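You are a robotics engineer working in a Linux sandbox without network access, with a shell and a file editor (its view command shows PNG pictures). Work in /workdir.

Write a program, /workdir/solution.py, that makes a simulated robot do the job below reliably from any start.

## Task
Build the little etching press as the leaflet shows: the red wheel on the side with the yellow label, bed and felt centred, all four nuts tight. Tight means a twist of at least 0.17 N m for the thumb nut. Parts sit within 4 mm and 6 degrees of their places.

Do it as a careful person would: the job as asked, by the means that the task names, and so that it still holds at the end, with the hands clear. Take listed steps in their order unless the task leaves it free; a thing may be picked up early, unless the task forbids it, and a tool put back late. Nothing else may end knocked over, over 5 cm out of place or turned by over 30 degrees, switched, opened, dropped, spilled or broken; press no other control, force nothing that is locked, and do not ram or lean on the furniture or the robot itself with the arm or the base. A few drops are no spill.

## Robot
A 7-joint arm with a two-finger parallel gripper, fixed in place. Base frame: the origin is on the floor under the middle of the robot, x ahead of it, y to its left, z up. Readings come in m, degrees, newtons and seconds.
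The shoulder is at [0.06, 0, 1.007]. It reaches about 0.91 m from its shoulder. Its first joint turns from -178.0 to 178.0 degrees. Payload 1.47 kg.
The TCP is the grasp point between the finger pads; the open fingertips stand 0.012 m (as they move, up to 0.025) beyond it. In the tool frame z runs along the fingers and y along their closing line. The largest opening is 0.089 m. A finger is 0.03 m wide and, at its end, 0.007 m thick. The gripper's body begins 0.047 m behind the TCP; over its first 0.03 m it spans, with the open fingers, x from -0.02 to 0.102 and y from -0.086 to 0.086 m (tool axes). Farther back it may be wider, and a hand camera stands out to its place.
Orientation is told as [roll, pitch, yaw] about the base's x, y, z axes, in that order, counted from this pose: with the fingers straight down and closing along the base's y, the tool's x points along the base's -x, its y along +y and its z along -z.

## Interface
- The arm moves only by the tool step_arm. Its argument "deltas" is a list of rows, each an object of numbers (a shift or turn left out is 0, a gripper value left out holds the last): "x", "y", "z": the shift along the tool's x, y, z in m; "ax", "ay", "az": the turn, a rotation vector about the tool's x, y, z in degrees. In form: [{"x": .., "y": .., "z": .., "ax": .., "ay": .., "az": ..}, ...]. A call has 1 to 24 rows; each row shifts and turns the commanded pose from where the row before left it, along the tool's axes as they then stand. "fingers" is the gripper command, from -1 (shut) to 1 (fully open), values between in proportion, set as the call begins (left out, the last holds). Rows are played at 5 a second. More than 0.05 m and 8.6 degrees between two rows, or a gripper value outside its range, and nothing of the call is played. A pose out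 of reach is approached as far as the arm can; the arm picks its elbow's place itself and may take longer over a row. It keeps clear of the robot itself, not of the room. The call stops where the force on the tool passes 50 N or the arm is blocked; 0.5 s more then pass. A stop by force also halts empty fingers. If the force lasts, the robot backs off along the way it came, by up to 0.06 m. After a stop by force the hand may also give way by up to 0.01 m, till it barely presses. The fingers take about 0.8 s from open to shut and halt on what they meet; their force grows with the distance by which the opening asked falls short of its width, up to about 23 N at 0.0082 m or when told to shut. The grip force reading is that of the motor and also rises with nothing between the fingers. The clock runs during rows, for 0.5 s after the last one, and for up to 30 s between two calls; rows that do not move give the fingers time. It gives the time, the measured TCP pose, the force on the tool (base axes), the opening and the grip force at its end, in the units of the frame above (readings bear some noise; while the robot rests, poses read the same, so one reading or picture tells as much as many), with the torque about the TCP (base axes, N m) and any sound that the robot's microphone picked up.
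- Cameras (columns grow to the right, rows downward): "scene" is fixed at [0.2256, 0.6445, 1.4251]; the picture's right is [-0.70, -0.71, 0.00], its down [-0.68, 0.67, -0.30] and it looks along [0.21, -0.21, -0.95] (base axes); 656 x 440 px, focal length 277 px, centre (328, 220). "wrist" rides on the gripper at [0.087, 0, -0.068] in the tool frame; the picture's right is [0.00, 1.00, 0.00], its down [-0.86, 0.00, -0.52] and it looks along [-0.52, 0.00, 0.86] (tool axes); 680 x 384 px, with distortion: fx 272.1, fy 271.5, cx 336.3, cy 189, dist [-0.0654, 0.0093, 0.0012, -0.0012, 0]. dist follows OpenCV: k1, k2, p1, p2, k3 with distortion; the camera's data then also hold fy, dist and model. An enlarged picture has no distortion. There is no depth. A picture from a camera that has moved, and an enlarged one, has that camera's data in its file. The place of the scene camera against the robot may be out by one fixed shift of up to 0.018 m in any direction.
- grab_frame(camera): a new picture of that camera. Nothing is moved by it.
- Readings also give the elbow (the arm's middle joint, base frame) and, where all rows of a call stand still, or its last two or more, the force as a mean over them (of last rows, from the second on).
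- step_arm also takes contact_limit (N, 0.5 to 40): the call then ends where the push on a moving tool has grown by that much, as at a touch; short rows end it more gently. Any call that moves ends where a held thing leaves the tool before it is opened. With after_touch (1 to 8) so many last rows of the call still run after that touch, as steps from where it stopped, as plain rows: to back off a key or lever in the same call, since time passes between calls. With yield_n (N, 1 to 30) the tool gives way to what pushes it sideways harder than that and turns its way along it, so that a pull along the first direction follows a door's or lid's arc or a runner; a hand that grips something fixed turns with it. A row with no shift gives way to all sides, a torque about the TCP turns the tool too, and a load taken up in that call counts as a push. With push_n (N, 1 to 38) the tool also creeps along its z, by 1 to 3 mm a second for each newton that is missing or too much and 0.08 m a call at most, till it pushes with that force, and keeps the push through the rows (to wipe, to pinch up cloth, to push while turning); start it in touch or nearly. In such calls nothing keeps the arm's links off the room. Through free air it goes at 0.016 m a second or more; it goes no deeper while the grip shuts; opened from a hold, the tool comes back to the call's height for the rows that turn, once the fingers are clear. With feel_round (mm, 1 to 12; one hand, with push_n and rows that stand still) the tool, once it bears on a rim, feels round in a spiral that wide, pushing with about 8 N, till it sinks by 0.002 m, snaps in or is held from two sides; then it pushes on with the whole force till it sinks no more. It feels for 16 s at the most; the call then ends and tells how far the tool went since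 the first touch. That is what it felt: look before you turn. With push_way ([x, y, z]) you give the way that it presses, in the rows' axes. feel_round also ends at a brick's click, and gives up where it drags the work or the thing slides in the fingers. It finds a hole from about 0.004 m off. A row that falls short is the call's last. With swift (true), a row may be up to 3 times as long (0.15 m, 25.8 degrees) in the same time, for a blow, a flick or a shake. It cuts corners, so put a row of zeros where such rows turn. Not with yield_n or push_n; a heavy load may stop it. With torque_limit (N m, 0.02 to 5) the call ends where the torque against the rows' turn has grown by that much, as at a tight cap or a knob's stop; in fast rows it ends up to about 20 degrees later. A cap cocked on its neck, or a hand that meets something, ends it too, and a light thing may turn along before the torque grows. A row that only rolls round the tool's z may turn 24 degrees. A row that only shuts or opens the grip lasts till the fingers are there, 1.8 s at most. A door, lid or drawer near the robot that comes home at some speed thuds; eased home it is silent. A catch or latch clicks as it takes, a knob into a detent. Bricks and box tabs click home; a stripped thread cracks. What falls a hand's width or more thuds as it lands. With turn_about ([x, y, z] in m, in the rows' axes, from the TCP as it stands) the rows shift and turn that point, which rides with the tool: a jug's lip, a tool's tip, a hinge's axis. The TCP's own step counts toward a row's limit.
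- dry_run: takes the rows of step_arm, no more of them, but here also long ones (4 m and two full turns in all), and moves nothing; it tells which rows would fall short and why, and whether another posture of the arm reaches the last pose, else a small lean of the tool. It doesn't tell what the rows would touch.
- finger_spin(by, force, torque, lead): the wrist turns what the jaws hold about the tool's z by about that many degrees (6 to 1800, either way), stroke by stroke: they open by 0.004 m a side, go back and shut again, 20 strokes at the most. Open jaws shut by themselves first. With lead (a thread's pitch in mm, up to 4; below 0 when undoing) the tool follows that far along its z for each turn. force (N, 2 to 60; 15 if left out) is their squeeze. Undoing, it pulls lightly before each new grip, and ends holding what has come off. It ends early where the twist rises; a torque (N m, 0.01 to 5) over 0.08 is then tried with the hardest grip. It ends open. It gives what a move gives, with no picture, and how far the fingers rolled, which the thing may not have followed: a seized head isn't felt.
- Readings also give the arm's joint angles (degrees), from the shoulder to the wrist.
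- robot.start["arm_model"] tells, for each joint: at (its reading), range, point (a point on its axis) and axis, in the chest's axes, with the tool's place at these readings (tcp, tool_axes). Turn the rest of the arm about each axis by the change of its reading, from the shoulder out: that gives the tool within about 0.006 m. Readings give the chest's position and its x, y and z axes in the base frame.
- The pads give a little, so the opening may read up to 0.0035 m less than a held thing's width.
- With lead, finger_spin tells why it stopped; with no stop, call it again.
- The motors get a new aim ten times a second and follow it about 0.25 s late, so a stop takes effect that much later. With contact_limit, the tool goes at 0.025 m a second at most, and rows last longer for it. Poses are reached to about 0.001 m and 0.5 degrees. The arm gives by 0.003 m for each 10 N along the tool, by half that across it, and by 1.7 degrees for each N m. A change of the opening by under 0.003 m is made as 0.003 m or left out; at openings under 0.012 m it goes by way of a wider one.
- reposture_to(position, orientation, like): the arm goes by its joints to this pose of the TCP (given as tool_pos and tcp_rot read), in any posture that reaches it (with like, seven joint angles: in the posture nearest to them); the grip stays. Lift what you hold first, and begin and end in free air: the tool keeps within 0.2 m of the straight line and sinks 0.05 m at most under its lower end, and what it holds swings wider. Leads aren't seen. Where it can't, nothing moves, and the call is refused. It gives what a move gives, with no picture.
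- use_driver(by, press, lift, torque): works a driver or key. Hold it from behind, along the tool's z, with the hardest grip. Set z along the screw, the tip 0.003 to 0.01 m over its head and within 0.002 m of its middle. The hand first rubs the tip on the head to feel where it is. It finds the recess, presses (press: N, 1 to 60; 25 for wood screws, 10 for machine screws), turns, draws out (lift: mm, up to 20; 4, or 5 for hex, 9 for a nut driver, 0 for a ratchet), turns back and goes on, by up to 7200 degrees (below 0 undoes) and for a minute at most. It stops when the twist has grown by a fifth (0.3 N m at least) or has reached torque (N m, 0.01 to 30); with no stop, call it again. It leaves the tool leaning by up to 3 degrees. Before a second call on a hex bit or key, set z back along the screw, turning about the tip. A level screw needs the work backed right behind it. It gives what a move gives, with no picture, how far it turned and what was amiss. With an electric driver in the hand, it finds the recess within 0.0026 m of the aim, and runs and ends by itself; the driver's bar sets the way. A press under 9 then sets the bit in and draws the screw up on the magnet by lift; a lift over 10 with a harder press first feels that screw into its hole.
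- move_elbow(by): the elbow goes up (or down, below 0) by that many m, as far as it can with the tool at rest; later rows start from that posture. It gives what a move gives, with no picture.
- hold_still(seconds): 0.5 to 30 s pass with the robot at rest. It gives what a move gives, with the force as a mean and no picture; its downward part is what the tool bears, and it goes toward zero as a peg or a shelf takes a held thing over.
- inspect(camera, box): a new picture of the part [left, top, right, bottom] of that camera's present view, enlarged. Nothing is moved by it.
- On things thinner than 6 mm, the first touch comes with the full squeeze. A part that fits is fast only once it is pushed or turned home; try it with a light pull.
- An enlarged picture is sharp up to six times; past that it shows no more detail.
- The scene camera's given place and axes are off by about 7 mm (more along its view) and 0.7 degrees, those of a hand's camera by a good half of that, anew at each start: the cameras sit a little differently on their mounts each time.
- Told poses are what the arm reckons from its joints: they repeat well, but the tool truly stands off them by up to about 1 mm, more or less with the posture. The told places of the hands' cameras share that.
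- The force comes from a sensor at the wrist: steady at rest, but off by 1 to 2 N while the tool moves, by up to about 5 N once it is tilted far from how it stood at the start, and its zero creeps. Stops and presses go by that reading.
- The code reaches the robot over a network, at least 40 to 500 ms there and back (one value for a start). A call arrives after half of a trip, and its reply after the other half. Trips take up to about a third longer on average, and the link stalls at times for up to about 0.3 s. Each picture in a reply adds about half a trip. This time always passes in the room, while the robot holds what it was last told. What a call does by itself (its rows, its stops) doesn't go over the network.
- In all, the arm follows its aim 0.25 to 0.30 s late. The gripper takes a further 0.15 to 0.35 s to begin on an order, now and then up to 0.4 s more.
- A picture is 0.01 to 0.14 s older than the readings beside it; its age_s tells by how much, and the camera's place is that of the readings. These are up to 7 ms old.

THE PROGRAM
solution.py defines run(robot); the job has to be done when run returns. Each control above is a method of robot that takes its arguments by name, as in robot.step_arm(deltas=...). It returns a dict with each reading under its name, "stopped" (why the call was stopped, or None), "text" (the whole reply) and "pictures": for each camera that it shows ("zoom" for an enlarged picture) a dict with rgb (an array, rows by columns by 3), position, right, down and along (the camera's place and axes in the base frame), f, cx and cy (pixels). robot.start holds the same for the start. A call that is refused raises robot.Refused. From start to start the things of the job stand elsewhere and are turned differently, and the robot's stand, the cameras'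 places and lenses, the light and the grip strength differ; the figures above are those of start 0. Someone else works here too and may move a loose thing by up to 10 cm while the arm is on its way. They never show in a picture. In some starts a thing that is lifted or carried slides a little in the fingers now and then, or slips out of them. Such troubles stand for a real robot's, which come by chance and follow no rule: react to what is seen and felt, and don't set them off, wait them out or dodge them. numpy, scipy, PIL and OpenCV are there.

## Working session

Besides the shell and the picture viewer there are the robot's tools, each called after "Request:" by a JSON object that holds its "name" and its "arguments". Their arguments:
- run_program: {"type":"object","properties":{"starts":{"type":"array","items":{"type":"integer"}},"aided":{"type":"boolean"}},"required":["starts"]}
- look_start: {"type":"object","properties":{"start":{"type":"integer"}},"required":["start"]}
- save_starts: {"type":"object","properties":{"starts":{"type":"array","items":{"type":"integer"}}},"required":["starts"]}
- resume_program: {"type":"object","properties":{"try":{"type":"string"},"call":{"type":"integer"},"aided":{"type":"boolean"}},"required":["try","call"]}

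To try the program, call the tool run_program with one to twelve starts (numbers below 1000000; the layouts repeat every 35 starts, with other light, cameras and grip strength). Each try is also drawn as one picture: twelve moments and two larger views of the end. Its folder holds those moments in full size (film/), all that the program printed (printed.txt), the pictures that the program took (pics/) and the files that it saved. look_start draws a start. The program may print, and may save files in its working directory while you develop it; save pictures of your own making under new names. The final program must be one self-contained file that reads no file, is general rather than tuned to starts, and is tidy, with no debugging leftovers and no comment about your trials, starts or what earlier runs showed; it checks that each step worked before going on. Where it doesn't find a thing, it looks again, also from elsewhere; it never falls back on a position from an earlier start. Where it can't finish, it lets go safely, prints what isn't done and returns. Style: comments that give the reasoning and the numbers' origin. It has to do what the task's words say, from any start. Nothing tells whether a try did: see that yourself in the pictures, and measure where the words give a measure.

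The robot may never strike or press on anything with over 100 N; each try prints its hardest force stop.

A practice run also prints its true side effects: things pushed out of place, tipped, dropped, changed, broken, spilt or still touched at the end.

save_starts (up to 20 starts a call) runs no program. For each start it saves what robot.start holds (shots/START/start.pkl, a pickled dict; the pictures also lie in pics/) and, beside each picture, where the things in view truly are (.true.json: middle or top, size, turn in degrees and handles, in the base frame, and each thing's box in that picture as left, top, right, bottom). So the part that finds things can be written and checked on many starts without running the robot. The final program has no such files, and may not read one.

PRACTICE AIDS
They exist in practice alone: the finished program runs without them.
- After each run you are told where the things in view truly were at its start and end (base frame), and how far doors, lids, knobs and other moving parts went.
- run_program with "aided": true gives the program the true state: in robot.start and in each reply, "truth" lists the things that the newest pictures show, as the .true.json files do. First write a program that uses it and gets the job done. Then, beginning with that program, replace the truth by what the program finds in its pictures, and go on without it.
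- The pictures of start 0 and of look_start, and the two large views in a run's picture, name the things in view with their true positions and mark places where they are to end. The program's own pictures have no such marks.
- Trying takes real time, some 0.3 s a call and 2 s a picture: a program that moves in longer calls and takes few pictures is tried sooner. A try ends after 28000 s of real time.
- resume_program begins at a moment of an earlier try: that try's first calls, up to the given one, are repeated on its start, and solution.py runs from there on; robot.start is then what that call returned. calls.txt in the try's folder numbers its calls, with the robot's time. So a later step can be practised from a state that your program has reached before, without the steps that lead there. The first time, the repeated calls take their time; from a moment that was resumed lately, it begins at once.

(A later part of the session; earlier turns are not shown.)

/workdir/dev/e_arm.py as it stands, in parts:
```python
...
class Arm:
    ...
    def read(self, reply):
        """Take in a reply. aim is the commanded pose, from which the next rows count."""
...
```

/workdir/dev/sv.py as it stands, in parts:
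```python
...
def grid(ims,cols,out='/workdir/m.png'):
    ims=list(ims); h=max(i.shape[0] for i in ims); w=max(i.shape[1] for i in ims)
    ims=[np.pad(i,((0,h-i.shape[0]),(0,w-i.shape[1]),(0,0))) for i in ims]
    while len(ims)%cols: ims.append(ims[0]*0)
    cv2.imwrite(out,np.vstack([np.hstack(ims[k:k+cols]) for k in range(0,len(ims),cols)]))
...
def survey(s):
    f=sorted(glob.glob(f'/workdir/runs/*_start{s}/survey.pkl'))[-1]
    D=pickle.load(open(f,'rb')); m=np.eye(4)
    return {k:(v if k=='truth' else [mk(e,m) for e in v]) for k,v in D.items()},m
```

```bash
cd /workdir && cat dev/b_view.py dev/c_shapes.py
```

```text
# ---------------------------------------------------------------------------
# Pictures, and fitting a shape's edges to them
# ---------------------------------------------------------------------------
# Taken relative to the brightness, an edge is as strong in shadow as in full
# light. 7 % is several times the grain and less than a faint true edge.
FAINT = 0.07


def drawn_once(method):
    """Keep what a View has worked out from its picture."""
    def kept(self, *args):
        if (method, args) not in self._drawn:
            self._drawn[method, args] = method(self, *args)
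        return self._drawn[method, args]
    return kept


class View:
    """A picture without distortion, and where its camera stood.

    mount is the wrist camera's true place against its told one. All wrist
    views share one such matrix, so a new calibration applies to old pictures.
    """

    def __init__(self, picture, mount=None):
        self.rgb = np.asarray(picture["rgb"], np.uint8)
        axes = np.array([picture["right"], picture["down"], picture["along"]]).T
        self.told = pose(Rotation.from_matrix(axes).as_matrix(), 1000 * np.array(picture["position"]))
        self.mount = np.eye(4) if mount is None else mount
        self.tool = self.opening = None
        self.f, self.centre = picture["f"], np.array([picture["cx"], picture["cy"]]) - 0.5
        self.size = np.array(self.rgb.shape[1::-1])
        self.blockers = []
        self._drawn = {}

    def redrawn(self, rgb, f, centre):
        """Another picture from the same camera."""
        view = copy.copy(self)
        view.rgb, view.f, view.centre = rgb, f, centre
        view.size, view._drawn = np.array(rgb.shape[1::-1]), {}
        return view

    @property
    def camera(self):
        return self.told @ self.mount

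    @property
    def eye(self):
        return self.camera[:3, 3]

    def project(self, points):
        local = apply(inv(self.camera), points)
        return self.centre + self.f * local[..., :2] / np.maximum(local[..., 2:], 1e-3)

    def ray(self, pixels):
        flat = (np.asarray(pixels, float) - self.centre) / self.f
        return unit(np.concatenate([flat, np.ones_like(flat[..., :1])], -1) @ self.camera[:3, :3].T)

    def on_plane(self, pixels, height):
        ray = self.ray(pixels)
        return self.eye + ray * (height - self.eye[2]) / ray[..., 2:]

    def shows(self, points, others=()):
        """Which points lie in the picture and not behind the hand or one of the other things."""
        pixels = self.project(points)
        shown = ((pixels >= 3) & (pixels < self.size - 3)).all(-1)
        for solids, T in [*self.blockers, *others]:
            index, back = np.flatnonzero(shown), inv(T)
            local, eye = apply(back, points[index]), apply(back, self.eye)
            near = np.linalg.norm(np.cross(unit(local - eye), solids.middle - eye), axis=1) < solids.radius
            if near.any():
                shown[index[near]] = ~solids.hides(local[near], eye)
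        return shown

    def scale(self, point):
        """Pixels per mm at that point."""
        return self.f / max(apply(inv(self.camera), point)[2], 1.0)

    def crop(self, point, radius, scale):
        """What lies within radius mm of the point, at scale pixels per mm or less; None if unseen."""
        ratio, middle = min(1.0, scale / self.scale(point)), self.project(point)
        half = 1.3 * radius * self.scale(point) + 4
        low, high = (np.clip(middle + side * half, 0, self.size).astype(int) for side in (-1, 1))
        if (high - low).min() * ratio < 12 or apply(inv(self.camera), point)[2] < 20:
            return None
        rgb = cv2.resize(self.rgb[low[1]:high[1], low[0]:high[0]], None, fx=ratio, fy=ratio,
                         interpolation=cv2.INTER_AREA)
        return self.redrawn(rgb, self.f * ratio, (self.centre - low + 0.5) * ratio - 0.5)

    def cover(self, things):
        """The pixels that these solids take up."""
        mask = np.zeros(self.rgb.shape[:2], np.uint8)
        for solids, T in things:
            for corners in solids.each:
                pixels = np.clip(self.project(apply(T, corners)), -2e4, 2e4)
                cv2.fillConvexPoly(mask, cv2.convexHull(pixels.round().astype(np.int32)), 1)
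        return mask > 0

    @drawn_once
    def clear(self):
        """The pixels that the hand leaves free."""
        return ~self.cover(self.blockers)

    @drawn_once
    def blurred(self, sigma):
        return cv2.GaussianBlur(self.rgb.astype(np.float32), (0, 0), sigma)

    @drawn_once
    def edge_maps(self, spread):
        """For each of 8 directions, how clearly an edge runs that way within spread pixels."""
        image = self.blurred(0.8)
        gx, gy = (cv2.Sobel(image, -1, *order, scale=0.25) / (image + 25) for order in ((1, 0), (0, 1)))
        xx, yy, xy = (gx * gx).sum(2), (gy * gy).sum(2), (gx * gy).sum(2)
        energy = xx + yy + 1e-9
        crest = energy / cv2.dilate(energy, np.ones((3, 3))) * energy / (energy + FAINT ** 2)
        disc = cv2.getStructuringElement(cv2.MORPH_ELLIPSE, (2 * spread + 1,) * 2)
        maps = []
        for a in np.arange(8) * np.pi / 8:
            share = (np.sin(a) ** 2 * xx - np.sin(2 * a) * xy + np.cos(a) ** 2 * yy) / energy
            maps.append(cv2.GaussianBlur(cv2.dilate((crest * share ** 5).astype(np.float32), disc),
                                         (0, 0), 0.3 + 0.5 * spread))
        # Clutter has edges in all directions and so tells little.
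        return np.array(maps) - 0.5 * np.mean(maps, 0)


def lookup(image, pixels):
    pixels = np.asarray(pixels, np.float32)
    flat = pixels.reshape(len(pixels), -1, 2)
    found = cv2.remap(image, flat, None, cv2.INTER_LINEAR, borderMode=cv2.BORDER_REPLICATE)
    return found.reshape(pixels.shape[:-1] + image.shape[2:])


def shown_edges(shape, T, view, others=()):
    index = shape.seen_edges(apply(inv(T), view.eye))
    return index[view.shows(apply(T, shape.point[index]), others)]


def match_edges(shape, T, view, index, reach):
    """Search across each edge sample, up to reach mm, for a step in colour.

    Returns the points, the picture normals, the offsets found (pixels) and how
    distinct each step is (0 to 1).
    """
    points = apply(T, shape.point[index])
    pixels = view.project(points)
    along = view.project(points + 0.1 * shape.along[index] @ T[:3, :3].T) - pixels
    length = np.linalg.norm(along, axis=1)
    along = unit(along)
    normal = along[:, ::-1] * (1, -1)
    scale = view.scale(apply(T, shape.middle))
    span = max(reach * scale, 2.5)
    stride = 1 if span < 14 else 2 if span < 36 else 4
    offsets = stride * np.arange(-np.ceil(span / stride) - 1, np.ceil(span / stride) + 2)
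    grid = pixels[:, None] + offsets[:, None] * normal[:, None]
    image = view.blurred(0.8 * stride)
    profile = sum(lookup(image, grid + k * stride * along[:, None]) for k in (-2, 0, 2)) / 3
    change = profile[:, 2:] - profile[:, :-2]
    step = np.linalg.norm(change, axis=2)
    contrast = np.linalg.norm(change / (profile[:, 1:-1] + 25), axis=2)
    distinct = contrast ** 2 / (contrast ** 2 + FAINT ** 2)
    peak = np.zeros(step.shape, bool)
    peak[:, 1:-1] = (step[:, 1:-1] >= step[:, 2:]) & (step[:, 1:-1] > step[:, :-2])
    merit = peak * distinct * contrast ** 0.25 * np.exp(-(offsets[1:-1] / span) ** 2)
    best = np.clip(merit.argmax(1), 1, step.shape[1] - 2)
    row = np.arange(len(best))
    a, b, c = step[row, best - 1], step[row, best], step[row, best + 1]
    found = offsets[best + 1] + stride * np.clip((c - a) / np.maximum(2 * (2 * b - a - c), 1e-6), -0.5, 0.5)
    # An edge seen almost end-on has no reliable direction in the picture.
    weight = distinct[row, best] * peak[row, best] * (length > 0.025 * scale)
    return points, normal, found, weight


def edge_equations(shape, T, view, index, reach):
    """Linear equations, in mm across the line of sight, that move the edges onto their matches.

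    Returns each point, the direction in which it should move, by how much, and
    a weight that falls to zero for matches much farther off than the rest.
    """
    points, normal, found, weight = match_edges(shape, T, view, index, reach)
    camera = view.camera
    local = apply(inv(camera), points)
    across = np.c_[normal, -(normal * local[:, :2]).sum(1) / local[:, 2]] @ camera[:3, :3].T
    miss = found * local[:, 2] / view.f
    limit = max(1.2 * reach, 2.5 * np.median(local[:, 2]) / view.f)
    return points, across, miss, weight * np.clip(1 - (miss / limit) ** 2, 0, 1) ** 2


def motion_columns(points, across, centre):
    """How a shift, and a turn (rad) about centre, move each point in its direction."""
    return np.c_[across, np.cross(points - centre, across)]


def stiffness(play, axes=np.eye(3)):
    """The weight matrix for a pose that is known to so many mm and degrees about these axes."""
    both = np.kron(np.eye(2), axes[:3, :3])
    return both @ np.diag(np.r_[play[:3], np.radians(play[3:])] ** -2.0) @ both.T


FREE, UPRIGHT = stiffness([20, 20, 20, 60, 60, 60]), stiffness([20, 20, 20, 0.01, 0.01, 60])


def fit(shape, T, views, reaches, others=(), prior=FREE):
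    """Move the shape, one step for each reach, till its edges lie on those in the views."""
    first = T
    for reach in reaches:
        H = prior.copy()
        g = prior @ np.r_[first[:3, 3] - T[:3, 3], np.radians(rotvec(first @ inv(T)))]
        for view in views:
            index = shown_edges(shape, T, view, others)
            if len(index) > 5:
                points, across, miss, weight = edge_equations(shape, T, view, index, reach)
                J = motion_columns(points, across, T[:3, 3])
                H += J.T @ (J * weight[:, None])
                g += J.T @ (weight * miss)
        # The damping keeps a step small along what the views hardly tell.
        T = nudged(T, np.linalg.solve(H + stiffness([3, 3, 3, 10, 10, 10]), g))
    return T


def agreement(shape, T, views, others=(), slack=0.5):
    """The share of the shape's visible edges that the views show within slack mm."""
    hits = count = 0
    for view in views:
        index = shown_edges(shape, T, view, others)
        if len(index) > 5:
            _, _, found, weight = match_edges(shape, T, view, index, 2 * slack)
            pixels = max(slack * view.scale(T[:3, 3]), 0.8)
            hits += (weight * np.exp(-0.5 * (found / pixels) ** 2)).sum()
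            count += len(index)
    return hits / (count + 10)


# ---------------------------------------------------------------------------
# The kit. All sizes were measured by fitting these shapes to close pictures.
# Standing parts have their origin in the middle of their underside.
# ---------------------------------------------------------------------------
CHEEK_Y, STUD_X = 37.0, 27.0  # middle of a cheek, and of a stud
SLOT_Z, REST_Z, POST_Z, STUD_Z = 21.5, 46.5, 93.0, 109.0  # slot floor, bed rests, cheek tops, stud tips
BOARD_Z = 8.0


def frame_shape():
    """The bed runs along x, and the yellow label lies on the side of -y."""
    post = prism([(8.45, 9.6), (36, 9.6), (36, POST_Z), (10.3, POST_Z), (8.45, 89.7)], 1, 32.05, 41.95)
    sill = box((-8.45, 8.45), (32.05, 41.95), (9.6, SLOT_Z))
    rest = box((61.2, 70.8), (-32.8, 32.8), (9.6, REST_Z - 5))
    pad = box((61.2, 70.8), (-32.8, 32.8), (REST_Z - 5, REST_Z))
    lip = prism([(27.5, REST_Z), (32.8, REST_Z), (32.8, 50.9), (29.8, 50.9)], 0, 61.2, 70.8)
    stud = lathe([(3, POST_Z), (3, STUD_Z - 2), (2, STUD_Z)], 18) + (STUD_X, CHEEK_Y, 0)
    base = box((-94.4, 94.4), (-45.4, 45.4), (3.2, 9.6))
    label = box((42.9, 91.2), (-45.1, -34), (9.5, 9.95))
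    return Shape([("green", [base] + mirrored([post], X, Y) + mirrored([sill], Y) + mirrored([rest], X)),
                  ("black", mirrored([pad], X) + mirrored([lip], X, Y)),
                  ("steel", mirrored([stud], X, Y)), ("yellow", [label])], spacing=3)


def slider_shape(colour, notched):
    """A body that fits the slot, between two flanges that are chamfered underneath."""
    top = 8 if notched else 16
    flange = prism([(6.6, 0), (8.5, 0), (8.5, top), (5.5, top), (5.5, 1.9)], 0, -12, 12)
    solids = mirrored([flange], Y) + [box((-8, 8), (-5.5, 5.5), (0, top))]
    if notched:
        ear = prism([(4.3, 8), (12, 8), (12, 16), (7.2, 16), (4.3, 12.4)], 1, 5.5, 8.5)
        wall = prism([(4.3, 8), (8, 8), (8, 16), (7.2, 16), (4.3, 12.4)], 1, -5.5, 5.5)
        solids += mirrored([ear], X, Y) + mirrored([wall], X)
    return Shape([(colour, solids)], spacing=1)


def drum(radius, a, b, chamfer=1.2, sides=24):
    """A cylinder along y from a to b."""
    profile = [(radius - chamfer, a), (radius, a + chamfer), (radius, b - chamfer), (radius - chamfer, b)]
    return lathe(profile, sides)[:, [0, 2, 1]]


def hole(radius, x, z):
    return lathe([(radius, z)]) + (x, 0, 0), Z if z else -Z


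def slab_shape(colour, length, width, height, marks=(), spacing=3):
    return Shape([(colour, [box((-length / 2, length / 2), (-width / 2, width / 2), (0, height))])], marks, spacing)


def roller_board_shape():
    """The board with two V cradles for each roller and two risers each for bed and felt."""
    solids = [box((-120, 120), (-105, 105), (0, BOARD_Z))]
    for x, middle, top in ((32, -35, 24), (88, -15, 32)):
        half = prism([(0, BOARD_Z), (14, BOARD_Z), (14, top), (12, top), (0, top - 9)], 1, 17, 23)
        solids += [s + (x, middle, 0) for s in mirrored([half], X, Y)]
    for x, y, reach in ((-60, -35, 35), (-30, 69.5, 55)):
        solids += [s + (x, y, 0) for s in mirrored([box((reach - 4, reach + 4), (-20, 20), (BOARD_Z, 17))], X)]
    return Shape([("board", solids)], spacing=3)


def fittings_board_shape():
    """The board with two risers for each yoke bar."""
    risers = [box((x - 3, x + 3), (65, 75), (BOARD_Z, 17)) for x in (39, 67)]
    return Shape([("board", [box((-110, 110), (-105, 105), (0, BOARD_Z))] + mirrored(risers, X))], spacing=3)


def rounded(half, low, high, radius):
    """The outline of a plate with round corners."""
    return [(side * (half - radius + radius * np.cos(a)), z)
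            for side in (-1, 1) for a in np.radians([0, 30, 60, 90])
            for z in (high - radius + radius * np.sin(a), low + radius - radius * np.sin(a))]


FRAME = frame_shape()
BEARING = slider_shape("brass", True)
BLOCK = slider_shape("blue", False)
BARREL = drum(13, -27.2, 27.2, sides=36)
DRIVE = Shape([("steel", [BARREL, drum(3.7, -56.2, 46.7, 0.5)]), ("red", [drum(27, -66.2, -56.2, sides=48)]),
               ("black", [drum(7.4, -69.2, -66.2, 0.5)])], spacing=1.5)
ROLLER = Shape([("steel", [BARREL, drum(3.7, -42, 42, 0.5)]),
                ("black", mirrored([drum(7.8, 33.1, 41.1)], Y))], spacing=1.5)
BED = slab_shape("steel", 170, 54, 6)
FELT = slab_shape("cream", 110, 52, 2.8, spacing=2.5)
YOKE = slab_shape("black", 72, 14, 7.8, [hole(3.7, x, z) for x in (-27.2, 27.2) for z in (0, 7.8)], 1.5)
NUT = Shape([("brass", [lathe([(12.5, 6), (12.5, 14), (11.55, 15)], 36), lathe([(8.1, 0), (8.1, 6)])])],
            [hole(4.35, 0, 15), hole(4.35, 0, 0)], 1)
ROLLER_BOARD, FITTINGS_BOARD = roller_board_shape(), fittings_board_shape()
# The leaflet's panel leans back from its foot, which is taken as the origin.
LEAFLET = Shape([("paper", [prism([(0, 0), (3, 0), (155, 264), (152, 264)], 0, -212, 212)])], spacing=6)


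def fingertip(opening):
    """How far the fingertips stand beyond the TCP. Each finger swings on a 55 mm link."""
    return np.sqrt(55 ** 2 - (opening / 2 - 8.9) ** 2) - 29.6


def finger_shape(opening):
    """Both fingers in tool axes, exactly enough to calibrate the camera on: a pad on a plate."""
    pad = prism(rounded(14.6, -35, -1.5, 2.6), 1, 0.05, 2.15)
    plate = prism(rounded(15.8, -36, 0, 3.85), 1, 2.15, 7.1)
    shape = Shape([("black", mirrored([s + (0, opening / 2, fingertip(opening)) for s in (pad, plate)], Y))], spacing=1)
    shape.keep_edges(shape.point[:, 2] > fingertip(opening) - 28)  # farther back the links join in
    return shape


@functools.lru_cache(None)
def hand(opening, whole=True):
    """The hand's outer form in tool axes: all of it, or only the jaws that its camera sees."""
    y, z = opening / 2, fingertip(opening)
    plate = box((-15.8, 15.8), (y, y + 7.1), (z - 36, z))
    back = prism([(y + 5, z - 8), (y + 7.1, z - 8), (y + 14.2, z - 12), (y + 20, z - 44), (y + 5, z - 44)], 0, -8, 8)
    link = prism([(y + 3, z - 36), (y + 20, z - 36), (y + 42, z - 46), (y + 42, z - 66), (50, -77), (0, -47)],
                 0, -18, 18)
    palm = box((-20, 20), (-52, 52), (-77, -47))
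    body = np.vstack([box((-20, 20), (-52, 52), (-77,)), box((-42, 42), (-55, 55), (-110, -160))])
    wrist = lathe([(50, -160), (65, -200), (65, -310)], 12)
    camera = box((68, 103), (-22, 22), (-90, -50))
    strut = np.vstack([box((68, 103), (-12, 12), (-90, -70)), box((20,), (-12, 12), (-150, -90))])
    return Solids(mirrored([plate, back, link], Y) + ([palm, body, wrist, camera, strut] if whole else []))
```

```bash
cd /workdir && cat dev/d_search.py dev/d_tcalib.py dev/e_arm.py dev/sv.py
```

```text
# ---------------------------------------------------------------------------
# Searching for a shape's pose among many candidates
# ---------------------------------------------------------------------------
RANDOM = np.random.default_rng(1)


def rate(shape, poses, views, spread, colour=1.0):
    """A quick score for each of many poses, from edges within spread mm and from colours."""
    total, count = np.zeros(len(poses)), np.zeros(len(poses))
    for view in views:
        seen = (inv(view.camera) @ poses).astype(np.float32)
        R, p = seen[:, :3, :3].transpose(0, 2, 1), seen[:, None, :3, 3]
        towards = -np.einsum("nij,nj->ni", R, p[:, 0] + shape.middle @ R)
        kinds, kind = np.unique((towards @ DIRECTIONS.T).argmax(1), return_inverse=True)
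        edges, skin = (np.array(column)[kind] for column in zip(*map(shape.aspect, kinds)))

        def pixels(points):
            local = points.astype(np.float32) @ R + p
            flat = local[..., :2] / np.maximum(local[..., 2:], 1)
            spot = (flat * np.float32(view.f) + np.float32(view.centre + 0.5)).astype(int)
            inner = np.clip(spot, 0, view.size - 1)
            column, row = inner[..., 0], inner[..., 1]
            return flat, row, column, (spot == inner).all(-1) & view.clear()[row, column]

        flat, row, column, shown = pixels(shape.point[edges])
        along = shape.along[edges].astype(np.float32) @ R
        along = along[..., :2] - flat * along[..., 2:]
        way = np.round(np.arctan2(along[..., 1], along[..., 0]) * 8 / np.pi).astype(int) % 8
        maps = view.edge_maps(int(spread * view.scale(poses[0, :3, 3]) + 0.5))
        total += (maps[way, row, column] * shown).mean(1)
        count += shown.mean(1)
        if colour:
            _, row, column, shown = pixels(shape.skin[skin])
            total += 0.5 * colour * (view.paints()[shape.skin_paint[skin], row, column] * shown).mean(1)
    return total / (count + 0.3)


def scattered(shape, poses, count, shifts, turns):
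    """count copies of each pose, shifted (mm) and turned about its middle (degrees) at random."""
    poses = np.repeat(poses, count, 0)
    size = RANDOM.choice([0.4, 1], (len(poses), 1))
    middles = poses[:, :3, :3] @ shape.middle + poses[:, :3, 3] + size * RANDOM.normal(0, shifts, (len(poses), 3))
    spin = Rotation.from_rotvec(size * RANDOM.normal(0, turns, (len(poses), 3)), degrees=True)
    poses[:, :3, :3] = spin.as_matrix() @ poses[:, :3, :3]
    poses[:, :3, 3] = middles - poses[:, :3, :3] @ shape.middle
    return poses


def distinct(shape, poses, count, apart):
    """The first so many poses that differ by more than apart mm at some corner of the shape's box."""
    low, high = shape.corners.min(0), shape.corners.max(0)
    axis = getattr(shape, "axis", None)
    marks = box(*zip(low, high)) if axis is None else shape.middle + shape.radius * np.array([axis, -axis])
    spots = [np.einsum("nij,kj->nki", poses[:, :3, :3], apply(S, marks)) + poses[:, None, :3, 3]
             for S in getattr(shape, "twins", [np.eye(4)])]
    free, chosen = np.ones(len(poses), bool), []
    while free.any() and len(chosen) < count:
        chosen.append(free.argmax())
        for other in spots:
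            free &= np.linalg.norm(other - spots[0][chosen[-1]], axis=2).max(1) > apart
    return poses[chosen]


def climb(shape, poses, views, spreads, keep=60, level=False, colour=1.0):
    """Let the best candidates climb the score at ever finer spreads; returns them best first."""
    for spread in spreads:
        scores = np.concatenate([rate(shape, poses[k:k + 3000], views, spread, colour)
                                 for k in range(0, len(poses), 3000)])
        poses = distinct(shape, poses[np.argsort(-scores)[:4000]], keep, 1.5 * spread + 1)
        turns = np.degrees(spread / shape.radius) * (Z if level else np.ones(3))
        for _ in range(3):
            tries = scattered(shape, poses, 16, spread * np.ones(3), turns)
            tries[::16] = poses
            scores = rate(shape, tries, views, spread, colour).reshape(-1, 16)
            poses = tries.reshape(-1, 16, 4, 4)[np.arange(len(poses)), scores.argmax(1)]
        keep = max(keep * 2 // 3, 4)
    return poses[np.argsort(-scores.max(1))]


def find_fingers(mount, view):
    """A first calibration: shift the camera till it sees the fingers where they are."""
    fingers, bare = finger_shape(view.opening), view.redrawn(view.rgb, view.f, view.centre)
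    bare.blockers = []
    # The told place of the camera is off by about 4 mm along each axis.
    poses = np.array([view.tool @ shift(*d) for d in itertools.product(np.arange(-15, 16, 1.5), repeat=3)])
    poses = climb(fingers, poses, [bare], (1, 0.6, 0.3), 20, level=True, colour=0)
    fits = [fit(fingers, T, [bare], (0.7, 0.5, 0.4, 0.3), prior=stiffness([9, 9, 9, 0.3, 0.3, 0.3])) for T in poses[:5]]
    best = max(fits, key=lambda T: agreement(fingers, T, [bare], slack=0.15))
    mount[:] = inv(view.told) @ view.tool @ inv(best) @ view.camera
    return fingers, view.tool, bare


def calibrate(mount, frame, frame_views, finger_sights, reaches):
    """Find the wrist camera's true place on the hand, and return the frame's pose.

    The fingers, whose place is known, fix the camera's position; the frame, seen
    from several sides, fixes its axes. mount is changed in place. Each view may
    also be off by a shift of its own, as the arm's true pose is.
    """
    size = 12 + 3 * len(frame_views)
    for reach in reaches:
        H, g = np.zeros((size, size)), np.zeros(size)
        H[:6, :6] = stiffness([10, 10, 10, 1, 1, 1])
        H[6:12, 6:12] = UPRIGHT
        H[12:, 12:] = np.eye(size - 12) / 0.3 ** 2
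        for k, (shape, T, view) in enumerate([(FRAME, frame, v) for v in frame_views] + finger_sights):
            index = shown_edges(shape, T, view)
            if len(index) <= 5:
                continue
            points, across, miss, weight = edge_equations(shape, T, view, index, reach if shape is FRAME else 0.4)
            J = np.zeros((len(index), size))
            J[:, :6] = -motion_columns(points, across, view.eye) @ np.kron(np.eye(2), view.camera[:3, :3])
            if shape is FRAME:
                J[:, 6:12] = motion_columns(points, across, frame[:3, 3])
                J[:, 12 + 3 * k:15 + 3 * k] = across
            else:
                weight = 9 * weight  # the fingers are three times nearer
            H += J.T @ (J * weight[:, None])
            g += J.T @ (weight * miss)
        step = np.linalg.solve(H, g)
        mount[:] = mount @ nudged(np.eye(4), step[:6])
        frame = nudged(frame, step[6:12])
    return frame


# ---------------------------------------------------------------------------
# The arm
# ---------------------------------------------------------------------------
DOWN = np.diag([-1.0, 1.0, -1.0, 1.0])  # the tool's axes at tcp_rot = 0


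class Arm:
    """The robot's controls in poses and mm, and a model of what the arm reaches."""

    def __init__(self, robot):
        self.robot = robot
        start, model = robot.start, robot.start["arm_model"]
        chest = pose(np.array(start["chest axes"]).T, 1000 * np.array(start["chest position"]))
        self.rest = np.radians(model["at"])
        self.limits = np.array(model["range"])
        self.pivots = apply(chest, 1000 * np.array(model["point"]))
        self.axes = unit(model["axis"]) @ chest[:3, :3].T
        self.rest_tool = chest @ pose(np.array(model["tool_axes"]).T, 1000 * np.array(model["tcp"]))
        self.shoulder = self.pivots[1]
        self.aim = np.eye(4)
        self.read(start)
        wrist = start["pictures"]["wrist"]
        self.lens = wrist["f"], np.array([wrist["cx"], wrist["cy"]]), np.array(wrist["rgb"].shape[1::-1])
        self.camera, self.pictures = inv(self.tool) @ View(wrist).told, 1
        self.mount = np.eye(4)

    def read(self, reply):
        """Take in a reply. aim is the commanded pose, from which the next rows count."""
        R = Rotation.from_euler("xyz", reply["tcp_rot"], degrees=True).as_matrix()
        self.tool = pose(R @ DOWN[:3, :3], 1000 * np.array(reply["tool_pos"]))
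        self.opening = 1000 * reply["grip_width"]
        self.force = np.array(reply["force"])
        self.joints = np.array(reply["joint angles"])
        self.reply = reply
        # Readings are noisier than the sum of the rows, but a stop voids that sum.
        distance, degrees = gap(self.aim, self.tool)
        self.aim = blend(self.aim, self.tool, 1 if reply.get("stopped") or distance > 3 or degrees > 1.5 else 0.2)
        return reply

    def forward(self, joints):
        """The tool's pose, and its Jacobian, at these joint angles (rad)."""
        R, p, axes, pivots = np.eye(3), np.zeros(3), [], []
        for axis, pivot, change in zip(self.axes, self.pivots, joints - self.rest):
            axes.append(R @ axis)
            pivots.append(R @ pivot + p)
            R = R @ cv2.Rodrigues(axis * change)[0]
            p = pivots[-1] - R @ pivot
        T = pose(R, p) @ self.rest_tool
        return T, np.c_[np.cross(axes, T[:3, 3] - pivots), axes].T

    def solve(self, T):
        """Joint angles (degrees) for this pose with the elbow up, or None if out of reach."""
        azimuth = heading(T[:3, 3] - self.shoulder)
        joints = np.radians([azimuth, 10, 0, 100, 0, 75, 0])
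        level = aligning(T[:3, 2], -Z) @ T
        joints[6] = np.radians(wrap(azimuth - heading(level[:3, 0])))
        # A radian counts like 300 mm, about the length of the hand.
        # The third joint, which swings the elbow out, is made dear to use.
        weight, cost = np.repeat([1 / 300, 1], 3), 1e-3 * np.diag([1, 1, 30, 1, 1, 1, 1])
        for _ in range(14):
            now, J = self.forward(joints)
            miss = weight * np.r_[T[:3, 3] - now[:3, 3], cv2.Rodrigues(T[:3, :3] @ now[:3, :3].T)[0][:, 0]]
            if np.abs(miss).max() < 1e-3:
                joints = np.degrees(joints)
                joints[6] = wrap(joints[6])
                return joints
            J = weight[:, None] * J
            step = np.linalg.solve(J.T @ J + cost, J.T @ miss)
            joints += step / max(1, np.abs(step).max() / 0.6)
        return None

    def strain(self, T):
        """0 for an easy pose, 1 at the edge of what is used, inf beyond."""
        joints = self.solve(T)
        if joints is None:
            return np.inf
        # The arm is straight at an elbow angle of 24 degrees; near that, and near
        # the end of the last joint's range, it swings its elbow about or falls short.
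        shares = [(70 - joints[3]) / 32, (joints[3] - 140) / 22, (abs(joints[6]) - 120) / 42,
                  (abs(joints[4]) - 40) / 40, (20 - joints[5]) / 50, (joints[5] - 125) / 30]
        return max(0, *shares) if max(shares) <= 1 else np.inf

    def play(self, poses, settle=1, **options):
        """Move through the poses in straight lines. False if the move was stopped.

        Rows stay a little under the robot's limits of 50 mm and 8.6 degrees.
        """
        stride, rows, last = options.pop("stride", 40), [], self.aim
        aims = [last]
        for goal in poses:
            distance, degrees = gap(last, goal)
            count, begin = int(max(distance / stride, degrees / 8.4)) + 1, last
            for k in range(count):
                here = blend(begin, goal, (k + 1) / count)
                step = inv(last) @ here
                rows.append(dict(zip(("x", "y", "z", "ax", "ay", "az"),
                                     map(float, (*step[:3, 3] / 1000, *rotvec(step))))))
                last = here
                aims.append(here)
        rows += [{"x": 0.0}] * settle
        for k in range(0, len(rows), 24):
            self.aim = aims[:k + 25][-1]
            if self.read(self.robot.step_arm(deltas=rows[k:k + 24], **options))["stopped"]:
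                return False
        return True

    def swing(self, goal):
        """Poses on a straight line to the goal, turned as the joints would turn the hand."""
        begin, end = self.solve(self.aim), self.solve(goal)
        if begin is None or end is None:
            return [goal]
        count = int(max(np.abs(end - begin).max() / 8, gap(self.aim, goal)[0] / 39)) + 1
        return [pose(self.forward(np.radians(begin + (end - begin) * share))[0][:3, :3],
                     self.aim[:3, 3] + (goal[:3, 3] - self.aim[:3, 3]) * share)
                for share in np.arange(1, count) / count] + [goal]

    def fingers(self, opening):
        """Drive the fingers to an opening in mm, and wait till they are there."""
        command = float(np.clip(opening / 44.4 - 1, -1, 1))
        self.read(self.robot.step_arm(deltas=[{"x": 0.0}] * 3, fingers=command))

    def pause(self, seconds=0.5):
        return self.read(self.robot.hold_still(seconds=seconds))

    def picture(self, pixel, zoom):
        """An enlarged wrist picture round that pixel of the whole view."""
        size = self.lens[2]
        half = size / zoom / 2
        middle = np.clip(pixel, half, size - half)
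        corners = [int(round(v)) for v in (*(middle - half), *(middle + half))]
        reply = self.robot.inspect(camera="wrist", box=corners)
        view = View(reply["pictures"]["zoom"], self.mount)
        # The camera's told place is steadier than the tool's reading. So the offset
        # between the two is averaged, and the tool's pose is taken from the camera's.
        self.pictures += 1
        self.camera = blend(self.camera, inv(self.tool) @ view.told, 1 / self.pictures)
        view.tool, view.opening = view.told @ inv(self.camera), self.opening
        view.blockers = [(hand(round(self.opening), False), view.tool)]
        return view

    def pixel(self, points):
        """Where points lie in the wrist camera's whole view, barrel distortion included."""
        local = apply(inv(self.tool @ self.camera @ self.mount), points)
        flat = local[..., :2] / np.maximum(local[..., 2:], 1e-3)
        bend = 1 - 0.06 * np.minimum((flat ** 2).sum(-1, keepdims=True), 2)
        return self.lens[1] + self.lens[0] * flat * bend

    def picture_of(self, points, room=1.25):
        """The most enlarged picture (6 times at most) that holds all the points."""
        pixels = self.pixel(points)
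        low, high = pixels.min(0), pixels.max(0)
        zoom = np.min(self.lens[2] / (room * (high - low) + 1))
        return self.picture((low + high) / 2, np.clip(zoom, 1, 6))

    def panorama(self):
        """One sharp picture of all that lies beyond the open fingertips, from six enlarged ones."""
        f, centre, size = 780.0, np.array([1000.0, 550.0]), (2000, 760)
        canvas = np.zeros((size[1], size[0], 3), np.uint8)
        for spot in itertools.product((0.17, 0.83, 0.5), (0.17, 0.505)):
            tile = self.picture(self.lens[2] * spot, 2.9)
            ratio = f / tile.f
            cv2.warpAffine(tile.rgb, np.c_[ratio * np.eye(2), centre - ratio * tile.centre], size, canvas,
                           cv2.INTER_LINEAR, cv2.BORDER_TRANSPARENT)
        return tile.redrawn(canvas, f, centre)

    def viewpoint(self, target, distance, side, slant, lean=20):
        """The tool pose from which the camera sees target at that distance.

        side is the direction, seen from the target, in which the camera lies and
        slant the angle of the line of sight from the vertical. lean is the angle
        between that line and the fingers, 31 for the middle of the picture; less
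        keeps the target farther from the fingertips.
        """
        R = (turn(Z, side) @ turn(Y, 180 + slant - lean) @ turn(Z, 180))[:3, :3]
        eye = target + distance * (turn(Z, side) @ turn(Y, slant))[:3, 2]
        return pose(R, eye - R @ self.camera[:3, 3])
import os; os.environ["OPENBLAS_NUM_THREADS"]="1"
import sys,pickle,json,glob,time
for _f in sorted(glob.glob('/workdir/dev/[a-z]_*.py')):
    if not os.path.basename(_f).startswith('m_'): exec(compile('import numpy as np\n' and open(_f).read(),_f,'exec'))
def overlay(view,items,sc=1,others=()):
    im=np.ascontiguousarray(view.rgb[...,::-1]); im=cv2.resize(im,None,fx=sc,fy=sc,interpolation=cv2.INTER_CUBIC if sc>=1 else cv2.INTER_AREA)
    for sh,T in items:
        i=shown_edges(sh,T,view,others)
        for p in view.project(apply(T,sh.point[i])):
            cv2.circle(im,tuple(int(round(16*v)) for v in (p+.5)*sc-.5),10,(255,0,255),-1,cv2.LINE_AA,4)
    return im
def grid(ims,cols,out='/workdir/m.png'):
    ims=list(ims); h=max(i.shape[0] for i in ims); w=max(i.shape[1] for i in ims)
    ims=[np.pad(i,((0,h-i.shape[0]),(0,w-i.shape[1]),(0,0))) for i in ims]
    while len(ims)%cols: ims.append(ims[0]*0)
    cv2.imwrite(out,np.vstack([np.hstack(ims[k:k+cols]) for k in range(0,len(ims),cols)]))
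def mk(e,mount):
    v=View.__new__(View); v.rgb=cv2.imdecode(e['rgb'],1); v.told=e['told'].copy(); v.mount=mount; v.tool=e['tool']; v.f=e['f']; v.centre=e['centre']; v.size=np.array(v.rgb.shape[1::-1]); v._drawn={}; v.opening=e['opening']
    v.blockers=[(hand(round(v.opening),False),v.tool)]
    return v
def survey(s):
    f=sorted(glob.glob(f'/workdir/runs/*_start{s}/survey.pkl'))[-1]
    D=pickle.load(open(f,'rb')); m=np.eye(4)
    return {k:(v if k=='truth' else [mk(e,m) for e in v]) for k,v in D.items()},m
```

```bash
cd /workdir && cat dev/x_phys.py; cat start0/pics/000_wrist.json; cat start0/pics/000_scene.json | head -50
```

```text
import pickle
LOG=open('log.txt','w')
def log(*a): print(*a,file=LOG,flush=True)
np.set_printoptions(suppress=True,precision=2)
def grasp(width,tip,c=Y,a=-Z):
    return pose(np.array([np.cross(c,a),c,a]).T,np.array(tip,float)-a*fingertip(width))
def run(robot):
    arm=Arm(robot); TR=robot.start['truth']; B=740
    def truth(name,sh):
        return [shift(*1000*np.array(t['centre']))@turn(Z,t['yaw'])@shift(*-sh.middle) for t in TR if t['name']==name]
    def go(goal,safe=B+175):
        up=lambda T: shift(z=max(0,safe-T[2,3]))@T
        arm.play([up(arm.aim)],settle=0); arm.play(arm.swing(up(goal))+[goal],settle=2)
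    def state(tag): log(tag,'t',arm.reply['t'],'stop',arm.reply['stopped'],'F',arm.force,'M',arm.reply['moment'],'w',round(arm.opening,1),arm.reply['finger_force'],arm.reply.get('sound'))
    def keep(tag,v,items):
        im=np.ascontiguousarray(v.rgb[...,::-1])
        for sh,T in items:
            for p in v.project(apply(T,sh.point[shown_edges(sh,T,v)])): cv2.circle(im,tuple(int(round(16*x)) for x in p),6,(255,0,255),-1,cv2.LINE_AA,4)
        cv2.imwrite('o_%s.jpg'%tag,im)
    F=truth('press frame',FRAME)[0]; F[2,3]=B; f=F[:3,3]; az=heading(f-arm.shoulder); V=[]
    for side,slant,d in ((az+100,35,330),(az,20,330),(az-100,35,330)):
        go(arm.viewpoint(f+(0,0,50),d,side,slant,25),B+250); V.append(arm.picture_of(f+box((-80,80),(-80,80),(0,90)),1))
    go(arm.viewpoint(f+apply(turn(Z,az),[-50,-300,0]),300,az-60,0,31),B+250)
    fs=find_fingers(arm.mount,arm.picture((340,300),1.9))
    F=calibrate(arm.mount,F,V,[fs],[5,4,3,3,2,2,1.5,1.5,1,1,1]); log('frame',F[:3,3],arm.mount[:3,3])
    jobs=[]
    for T,y in zip(truth('brass bearing',BEARING),(1,-1)): jobs.append(('bearing',BEARING,T,shift(0,y*CHEEK_Y,SLOT_Z),17,grasp(17,(0,0,5)),POST_Z))
    jobs.append(('drive',DRIVE,truth('drive roller',DRIVE)[0],shift(0,0,33.5),26,grasp(26,(0,0,-6),X),POST_Z+4))
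    jobs.append(('bed',BED,truth('press bed',BED)[0],shift(0,0,REST_Z),54,grasp(54,(54,0,1)),STUD_Z))
    jobs.append(('felt',FELT,truth('felt pad',FELT)[0],shift(0,0,52.5),52,grasp(52,(54,0,-2)),STUD_Z))
    jobs.append(('roller',ROLLER,truth('top roller',ROLLER)[0],shift(0,0,68.5),26,grasp(26,(0,0,-6),X),POST_Z+8))
    for T,y in zip(truth('pressure block',BLOCK),(1,-1)): jobs.append(('block',BLOCK,T,shift(0,y*CHEEK_Y,76.5),17,grasp(17,(0,0,7)),POST_Z))
    for T,y in zip(truth('yoke bar',YOKE),(1,-1)): jobs.append(('yoke',YOKE,T,shift(0,y*CHEEK_Y,POST_Z),14,grasp(14,(0,0,1)),STUD_Z))
    for T,(x,y) in zip(truth('thumb nut',NUT),((1,1),(-1,-1),(1,-1),(-1,1))): jobs.append(('nut',NUT,T,shift(x*STUD_X,y*CHEEK_Y,101),25,grasp(25,(0,0,5)),STUD_Z))
    for n,(name,sh,T,seat,w,G,mouth) in enumerate(jobs):
        tag='%02d%s'%(n,name); log('=====',tag)
        tw=[np.eye(4)] if name=='drive' else [turn(Z,a) for a in range(0,360,30 if name=='nut' else 180)]
        o=[(max(arm.strain(T@a@G@turn(Z,fl)),arm.strain(F@seat@b@G@turn(Z,fl)))+.01*k,a,b,fl) for k,(a,b,fl) in enumerate(itertools.product(tw,tw if name!='nut' else [np.eye(4),turn(Z,180)],(0,180)))]
        o=[(c+(5 if name in('bed','felt') and fl==0 else 0),a,b,fl) for c,a,b,fl in o]
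        c,a,b,fl=min(o,key=lambda x:x[0]); log('strain',c,fl)
        T=T@a; G=G@turn(Z,fl); seat=seat@b
        arm.fingers(min(w+30,88))
        V=[]
        for dy in(-35,35):
            go(shift(z=120)@T@G@shift(0,dy,0),B+140 if dy>0 else B+175); V.append(arm.picture_of(apply(T,sh.corners),1.6))
        P=climb(sh,scattered(sh,T[None],500,2*np.ones(3),np.ones(3)*(8 if 'roller' in name else 3)),V,(2,1,.5),20,colour=0)
        P=[fit(sh,p,V,(1.5,1,.7,.5,.5)) for p in P[:4]]; T1=max(P,key=lambda p:agreement(sh,p,V))
        if name in('drive','roller'):
            y=T1[:3,1]; x=unit(np.cross(y,Z)); T1[:3,:3]=np.array([x,y,np.cross(x,y)]).T
        else:
            T1=fit(sh,pose(turn(Z,heading((T if name=='nut' else T1)[:3,0]))[:3,:3],T1[:3,3]),V,(1,.7,.5),prior=UPRIGHT)
            if name=='nut': T1[:3,:3]=T[:3,:3]
        log('pose',T1[:3,3],(inv(T)@T1)[:3,3],rotvec(inv(T)@T1),agreement(sh,T1,V)); T=T1; keep(tag+'a',V[1],[(sh,T)])
        arm.fingers(w+12)
        arm.play([T@G@shift(z=-25)],settle=1); ok=arm.play([T@G],stride=5,contact_limit=6); state('down')
        arm.fingers(w-9); state('grip')
        H=inv(arm.tool)@T
        arm.play([shift(z=15)@arm.aim],stride=5); arm.pause(); state('lifted')
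        hover=shift(z=mouth+10-seat[2,3])@F@seat
        go(hover@inv(H)); state('hover')
        v=arm.picture_of(np.vstack([apply(hover,sh.corners),apply(F,box((-38,38),seat[1,3]+np.array([-8,8]),(80,109)))]),1.2)
        v.blockers=[(hand(w,False),v.tool)]
        T2=fit(sh,v.tool@H,[v],(2,1.5,1,.7,.5,.4),prior=stiffness([3,.2,3,1,8,1],v.tool)); H2=inv(v.tool)@T2
        F2=fit(FRAME,F,[v],(1.5,1,.7,.5),[(sh,T2)],prior=stiffness([.5,.5,.2,.01,.01,.3]))
        log('in hand',H2[:3,3]-H[:3,3],rotvec(H2@inv(H)),agreement(sh,T2,[v]),'frame',(inv(F)@F2)[:3,3],agreement(FRAME,F2,[v],[(sh,T2)])); keep(tag+'b',v,[(sh,T2),(FRAME,F2)])
        if name in('drive','roller','nut'):
            ax=Z if name=='nut' else Y; H2[:3,:3]=(aligning(H[:3,:3]@ax,H2[:3,:3]@ax)@H)[:3,:3]
        at=lambda z: shift(z=z-seat[2,3])@F@seat@inv(H2)
        zs=lambda: (inv(F)@arm.tool@H2)[:3,3]
        arm.play([at(mouth+3)],stride=4)
        drop={'bed':5.5,'felt':1.5}.get(name,-1.5)
        ok=arm.play([at(max(mouth-6,seat[2,3]+drop))],stride=1.5,contact_limit=5); state('mouth'); log(zs())
        if ok and name!='nut':
            ok=arm.play([at(seat[2,3]+drop+4)],stride=5,contact_limit=8,settle=0); state('slide'); log(zs())
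            ok=arm.play([at(seat[2,3]+drop)],stride=1,contact_limit=4); state('seat'); log(zs())
        arm.pause(); state('rest'); log(zs())
        if name=='nut':
            for k in range(4):
                r=arm.read(robot.finger_spin(by=1800,force=15,torque=0.25,lead=1.0)); arm.aim=arm.tool; log(r['text']); log(zs(),{k:v for k,v in r.items() if k not in('text','truth','pictures') and k not in robot.start})
                if r['stopped'] or 'twist' in r['text']: break
        arm.fingers(w+6); state('open')
        arm.play([shift(z=20)@arm.aim],stride=5,contact_limit=8); state('up')
        arm.play([shift(z=max(0,B+175-arm.aim[2,3]))@arm.aim],settle=2)
        v=arm.picture_of(apply(F,box((-60,60),(-45,45),(20,115))),1); keep(tag+'c',v,[(sh,F@seat)])
{"position": [0.0084, 0.4335, 1.1272], "right": [0.0018, 1.0, 0.0008], "down": [0.855, -0.002, 0.5187], "along": [0.5187, -0.0002, -0.855], "f": 272.1, "cx": 336.3, "cy": 189.0, "fy": 271.5, "dist": [-0.0654, 0.0093, 0.0012, -0.0012, 0], "model": "radial", "age_s": 0.022}{"position": [0.2256, 0.6445, 1.4251], "right": [-0.6997, -0.7145, 0.0], "down": [-0.6816, 0.6675, -0.2996], "along": [0.2141, -0.2097, -0.9541], "f": 277.4, "cx": 328.0, "cy": 220.0, "age_s": 0.116}
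```

```bash
cd /workdir && cat dev/t1.py dev/t2.py; cat > dev/t3.py <<'EOF'
exec(open('/workdir/dev/sv.py').read())
ims=[]
for s in (1,9):
    D,m=survey(s)
    print({k:(len(v),v[0].size if k!='truth' else '') for k,v in D.items()})
    ims.append(cv2.resize(D['over'][0].rgb[...,::-1],(1000,int(1000*D['over'][0].size[1]/D['over'][0].size[0])),interpolation=cv2.INTER_AREA))
grid(ims,1)
EOF
python3 dev/t3.py; ls runs/008_start1 runs/010_start0 | head -80
```

```text
exec(open('/workdir/dev/sv.py').read())
C=pickle.load(open('dev/cal5.pkl','rb'))
N={'drive roller':DRIVE,'press bed':BED,'felt pad':FELT,'top roller':ROLLER,'brass bearing':BEARING,'pressure block':BLOCK,'yoke bar':YOKE,'thumb nut':NUT}
ims=[]; out={}
for s in C:
    D,m=survey(s); m[:]=C[s][1]; out[s]=[(FRAME,C[s][0])]; t0=time.time()
    for t in D['truth']:
        if t['name'] not in N: continue
        sh=N[t['name']]; c=1000*np.array(t['centre'])
        V=[v for v in (v.crop(c,sh.radius+6,3) for v in D['pano']) if v]
        if t['tilt']<2: P=np.array([shift(*c)@turn(Z,t['yaw'])@shift(*-sh.middle)])
        else: P=np.array([shift(*c)@turn(Z,a)@turn(X,t['tilt'])@turn(Z,b)@shift(*-sh.middle) for a in range(0,360,12) for b in range(0,360,12)])
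        P=climb(sh,P,V,(2,1,.5),20,colour=0)
        P=[fit(sh,p,V,(1.5,1,.7,.5)) for p in P[:4]]; T=max(P,key=lambda p:agreement(sh,p,V))
        out[s].append((t['name'],T)); print(s,t['name'],t['tilt'],round(angle(T[:3,2],Z)),len(V),(apply(T,sh.middle)-c).round(1),round(agreement(sh,T,V),2)) if s in(3,9,10) else 0
    out[s][0]=('press frame',C[s][0])
pickle.dump(out,open('dev/poses.pkl','wb'))
import cv2,json,glob,numpy as np
F=sorted(glob.glob('runs/009_start0/pics/*zoom.png'))[2::2]
L=[(cv2.imread(f,0).astype(np.float32),json.load(open(f[:-4]+'.json'))) for f in F]
w=cv2.createHanningWindow(L[0][0].shape[::-1],cv2.CV_32F)
for k in [1,2,3,4,5,6,15,16]:
    (a,ja),(b,jb)=L[k-1],L[k]
    g=lambda x: cv2.GaussianBlur(x,(0,0),2)-cv2.GaussianBlur(x,(0,0),15)
    M=np.eye(2,3,dtype=np.float32); d=1000*(np.array(jb['position'])-ja['position'])
    z=(1000*ja['position'][2]-748)/-ja['along'][2]
    pred=-np.array([d@ja['right'],d@ja['down']])*ja['f']/z-ja['f']*np.array([np.dot(jb['along'],ja['right']),np.dot(jb['along'],ja['down'])])
    M[:,2]=pred
    _,M=cv2.findTransformECC(g(a),g(b),M,cv2.MOTION_TRANSLATION)
    print(k,(pred*z/ja['f']).round(2),(M[:,2]*z/ja['f']).round(2))
{'truth': (16, ''), 'over': (2, array([680, 385])), 'pano': (3, array([2000,  760])), 'cal': (4, array([680, 385])), 'fingers': (2, array([680, 385]))}
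{'truth': (16, ''), 'over': (2, array([680, 385])), 'pano': (3, array([2000,  760])), 'cal': (4, array([680, 385])), 'fingers': (2, array([680, 385]))}
runs/008_start1:
calls.txt
film
film.png
pics
printed.txt
solution.py
survey.pkl

runs/010_start0:
calls.txt
film
film.png
log.txt
o_00bearinga.jpg
o_00bearingb.jpg
o_00bearingc.jpg
o_01bearinga.jpg
o_01bearingb.jpg
o_01bearingc.jpg
o_02drivea.jpg
o_02driveb.jpg
o_02drivec.jpg
o_03beda.jpg
o_03bedb.jpg
o_03bedc.jpg
o_04felta.jpg
o_04feltb.jpg
o_04feltc.jpg
o_05rollera.jpg
o_05rollerb.jpg
o_05rollerc.jpg
o_06blocka.jpg
o_06blockb.jpg
o_06blockc.jpg
o_07blocka.jpg
o_07blockb.jpg
o_07blockc.jpg
o_08yokea.jpg
o_08yokeb.jpg
o_08yokec.jpg
o_09yokea.jpg
o_09yokeb.jpg
o_09yokec.jpg
o_10nuta.jpg
o_10nutb.jpg
o_10nutc.jpg
o_11nuta.jpg
o_11nutb.jpg
o_11nutc.jpg
o_12nuta.jpg
o_12nutb.jpg
o_12nutc.jpg
o_13nuta.jpg
o_13nutb.jpg
o_13nutc.jpg
pics
printed.txt
solution.py
```

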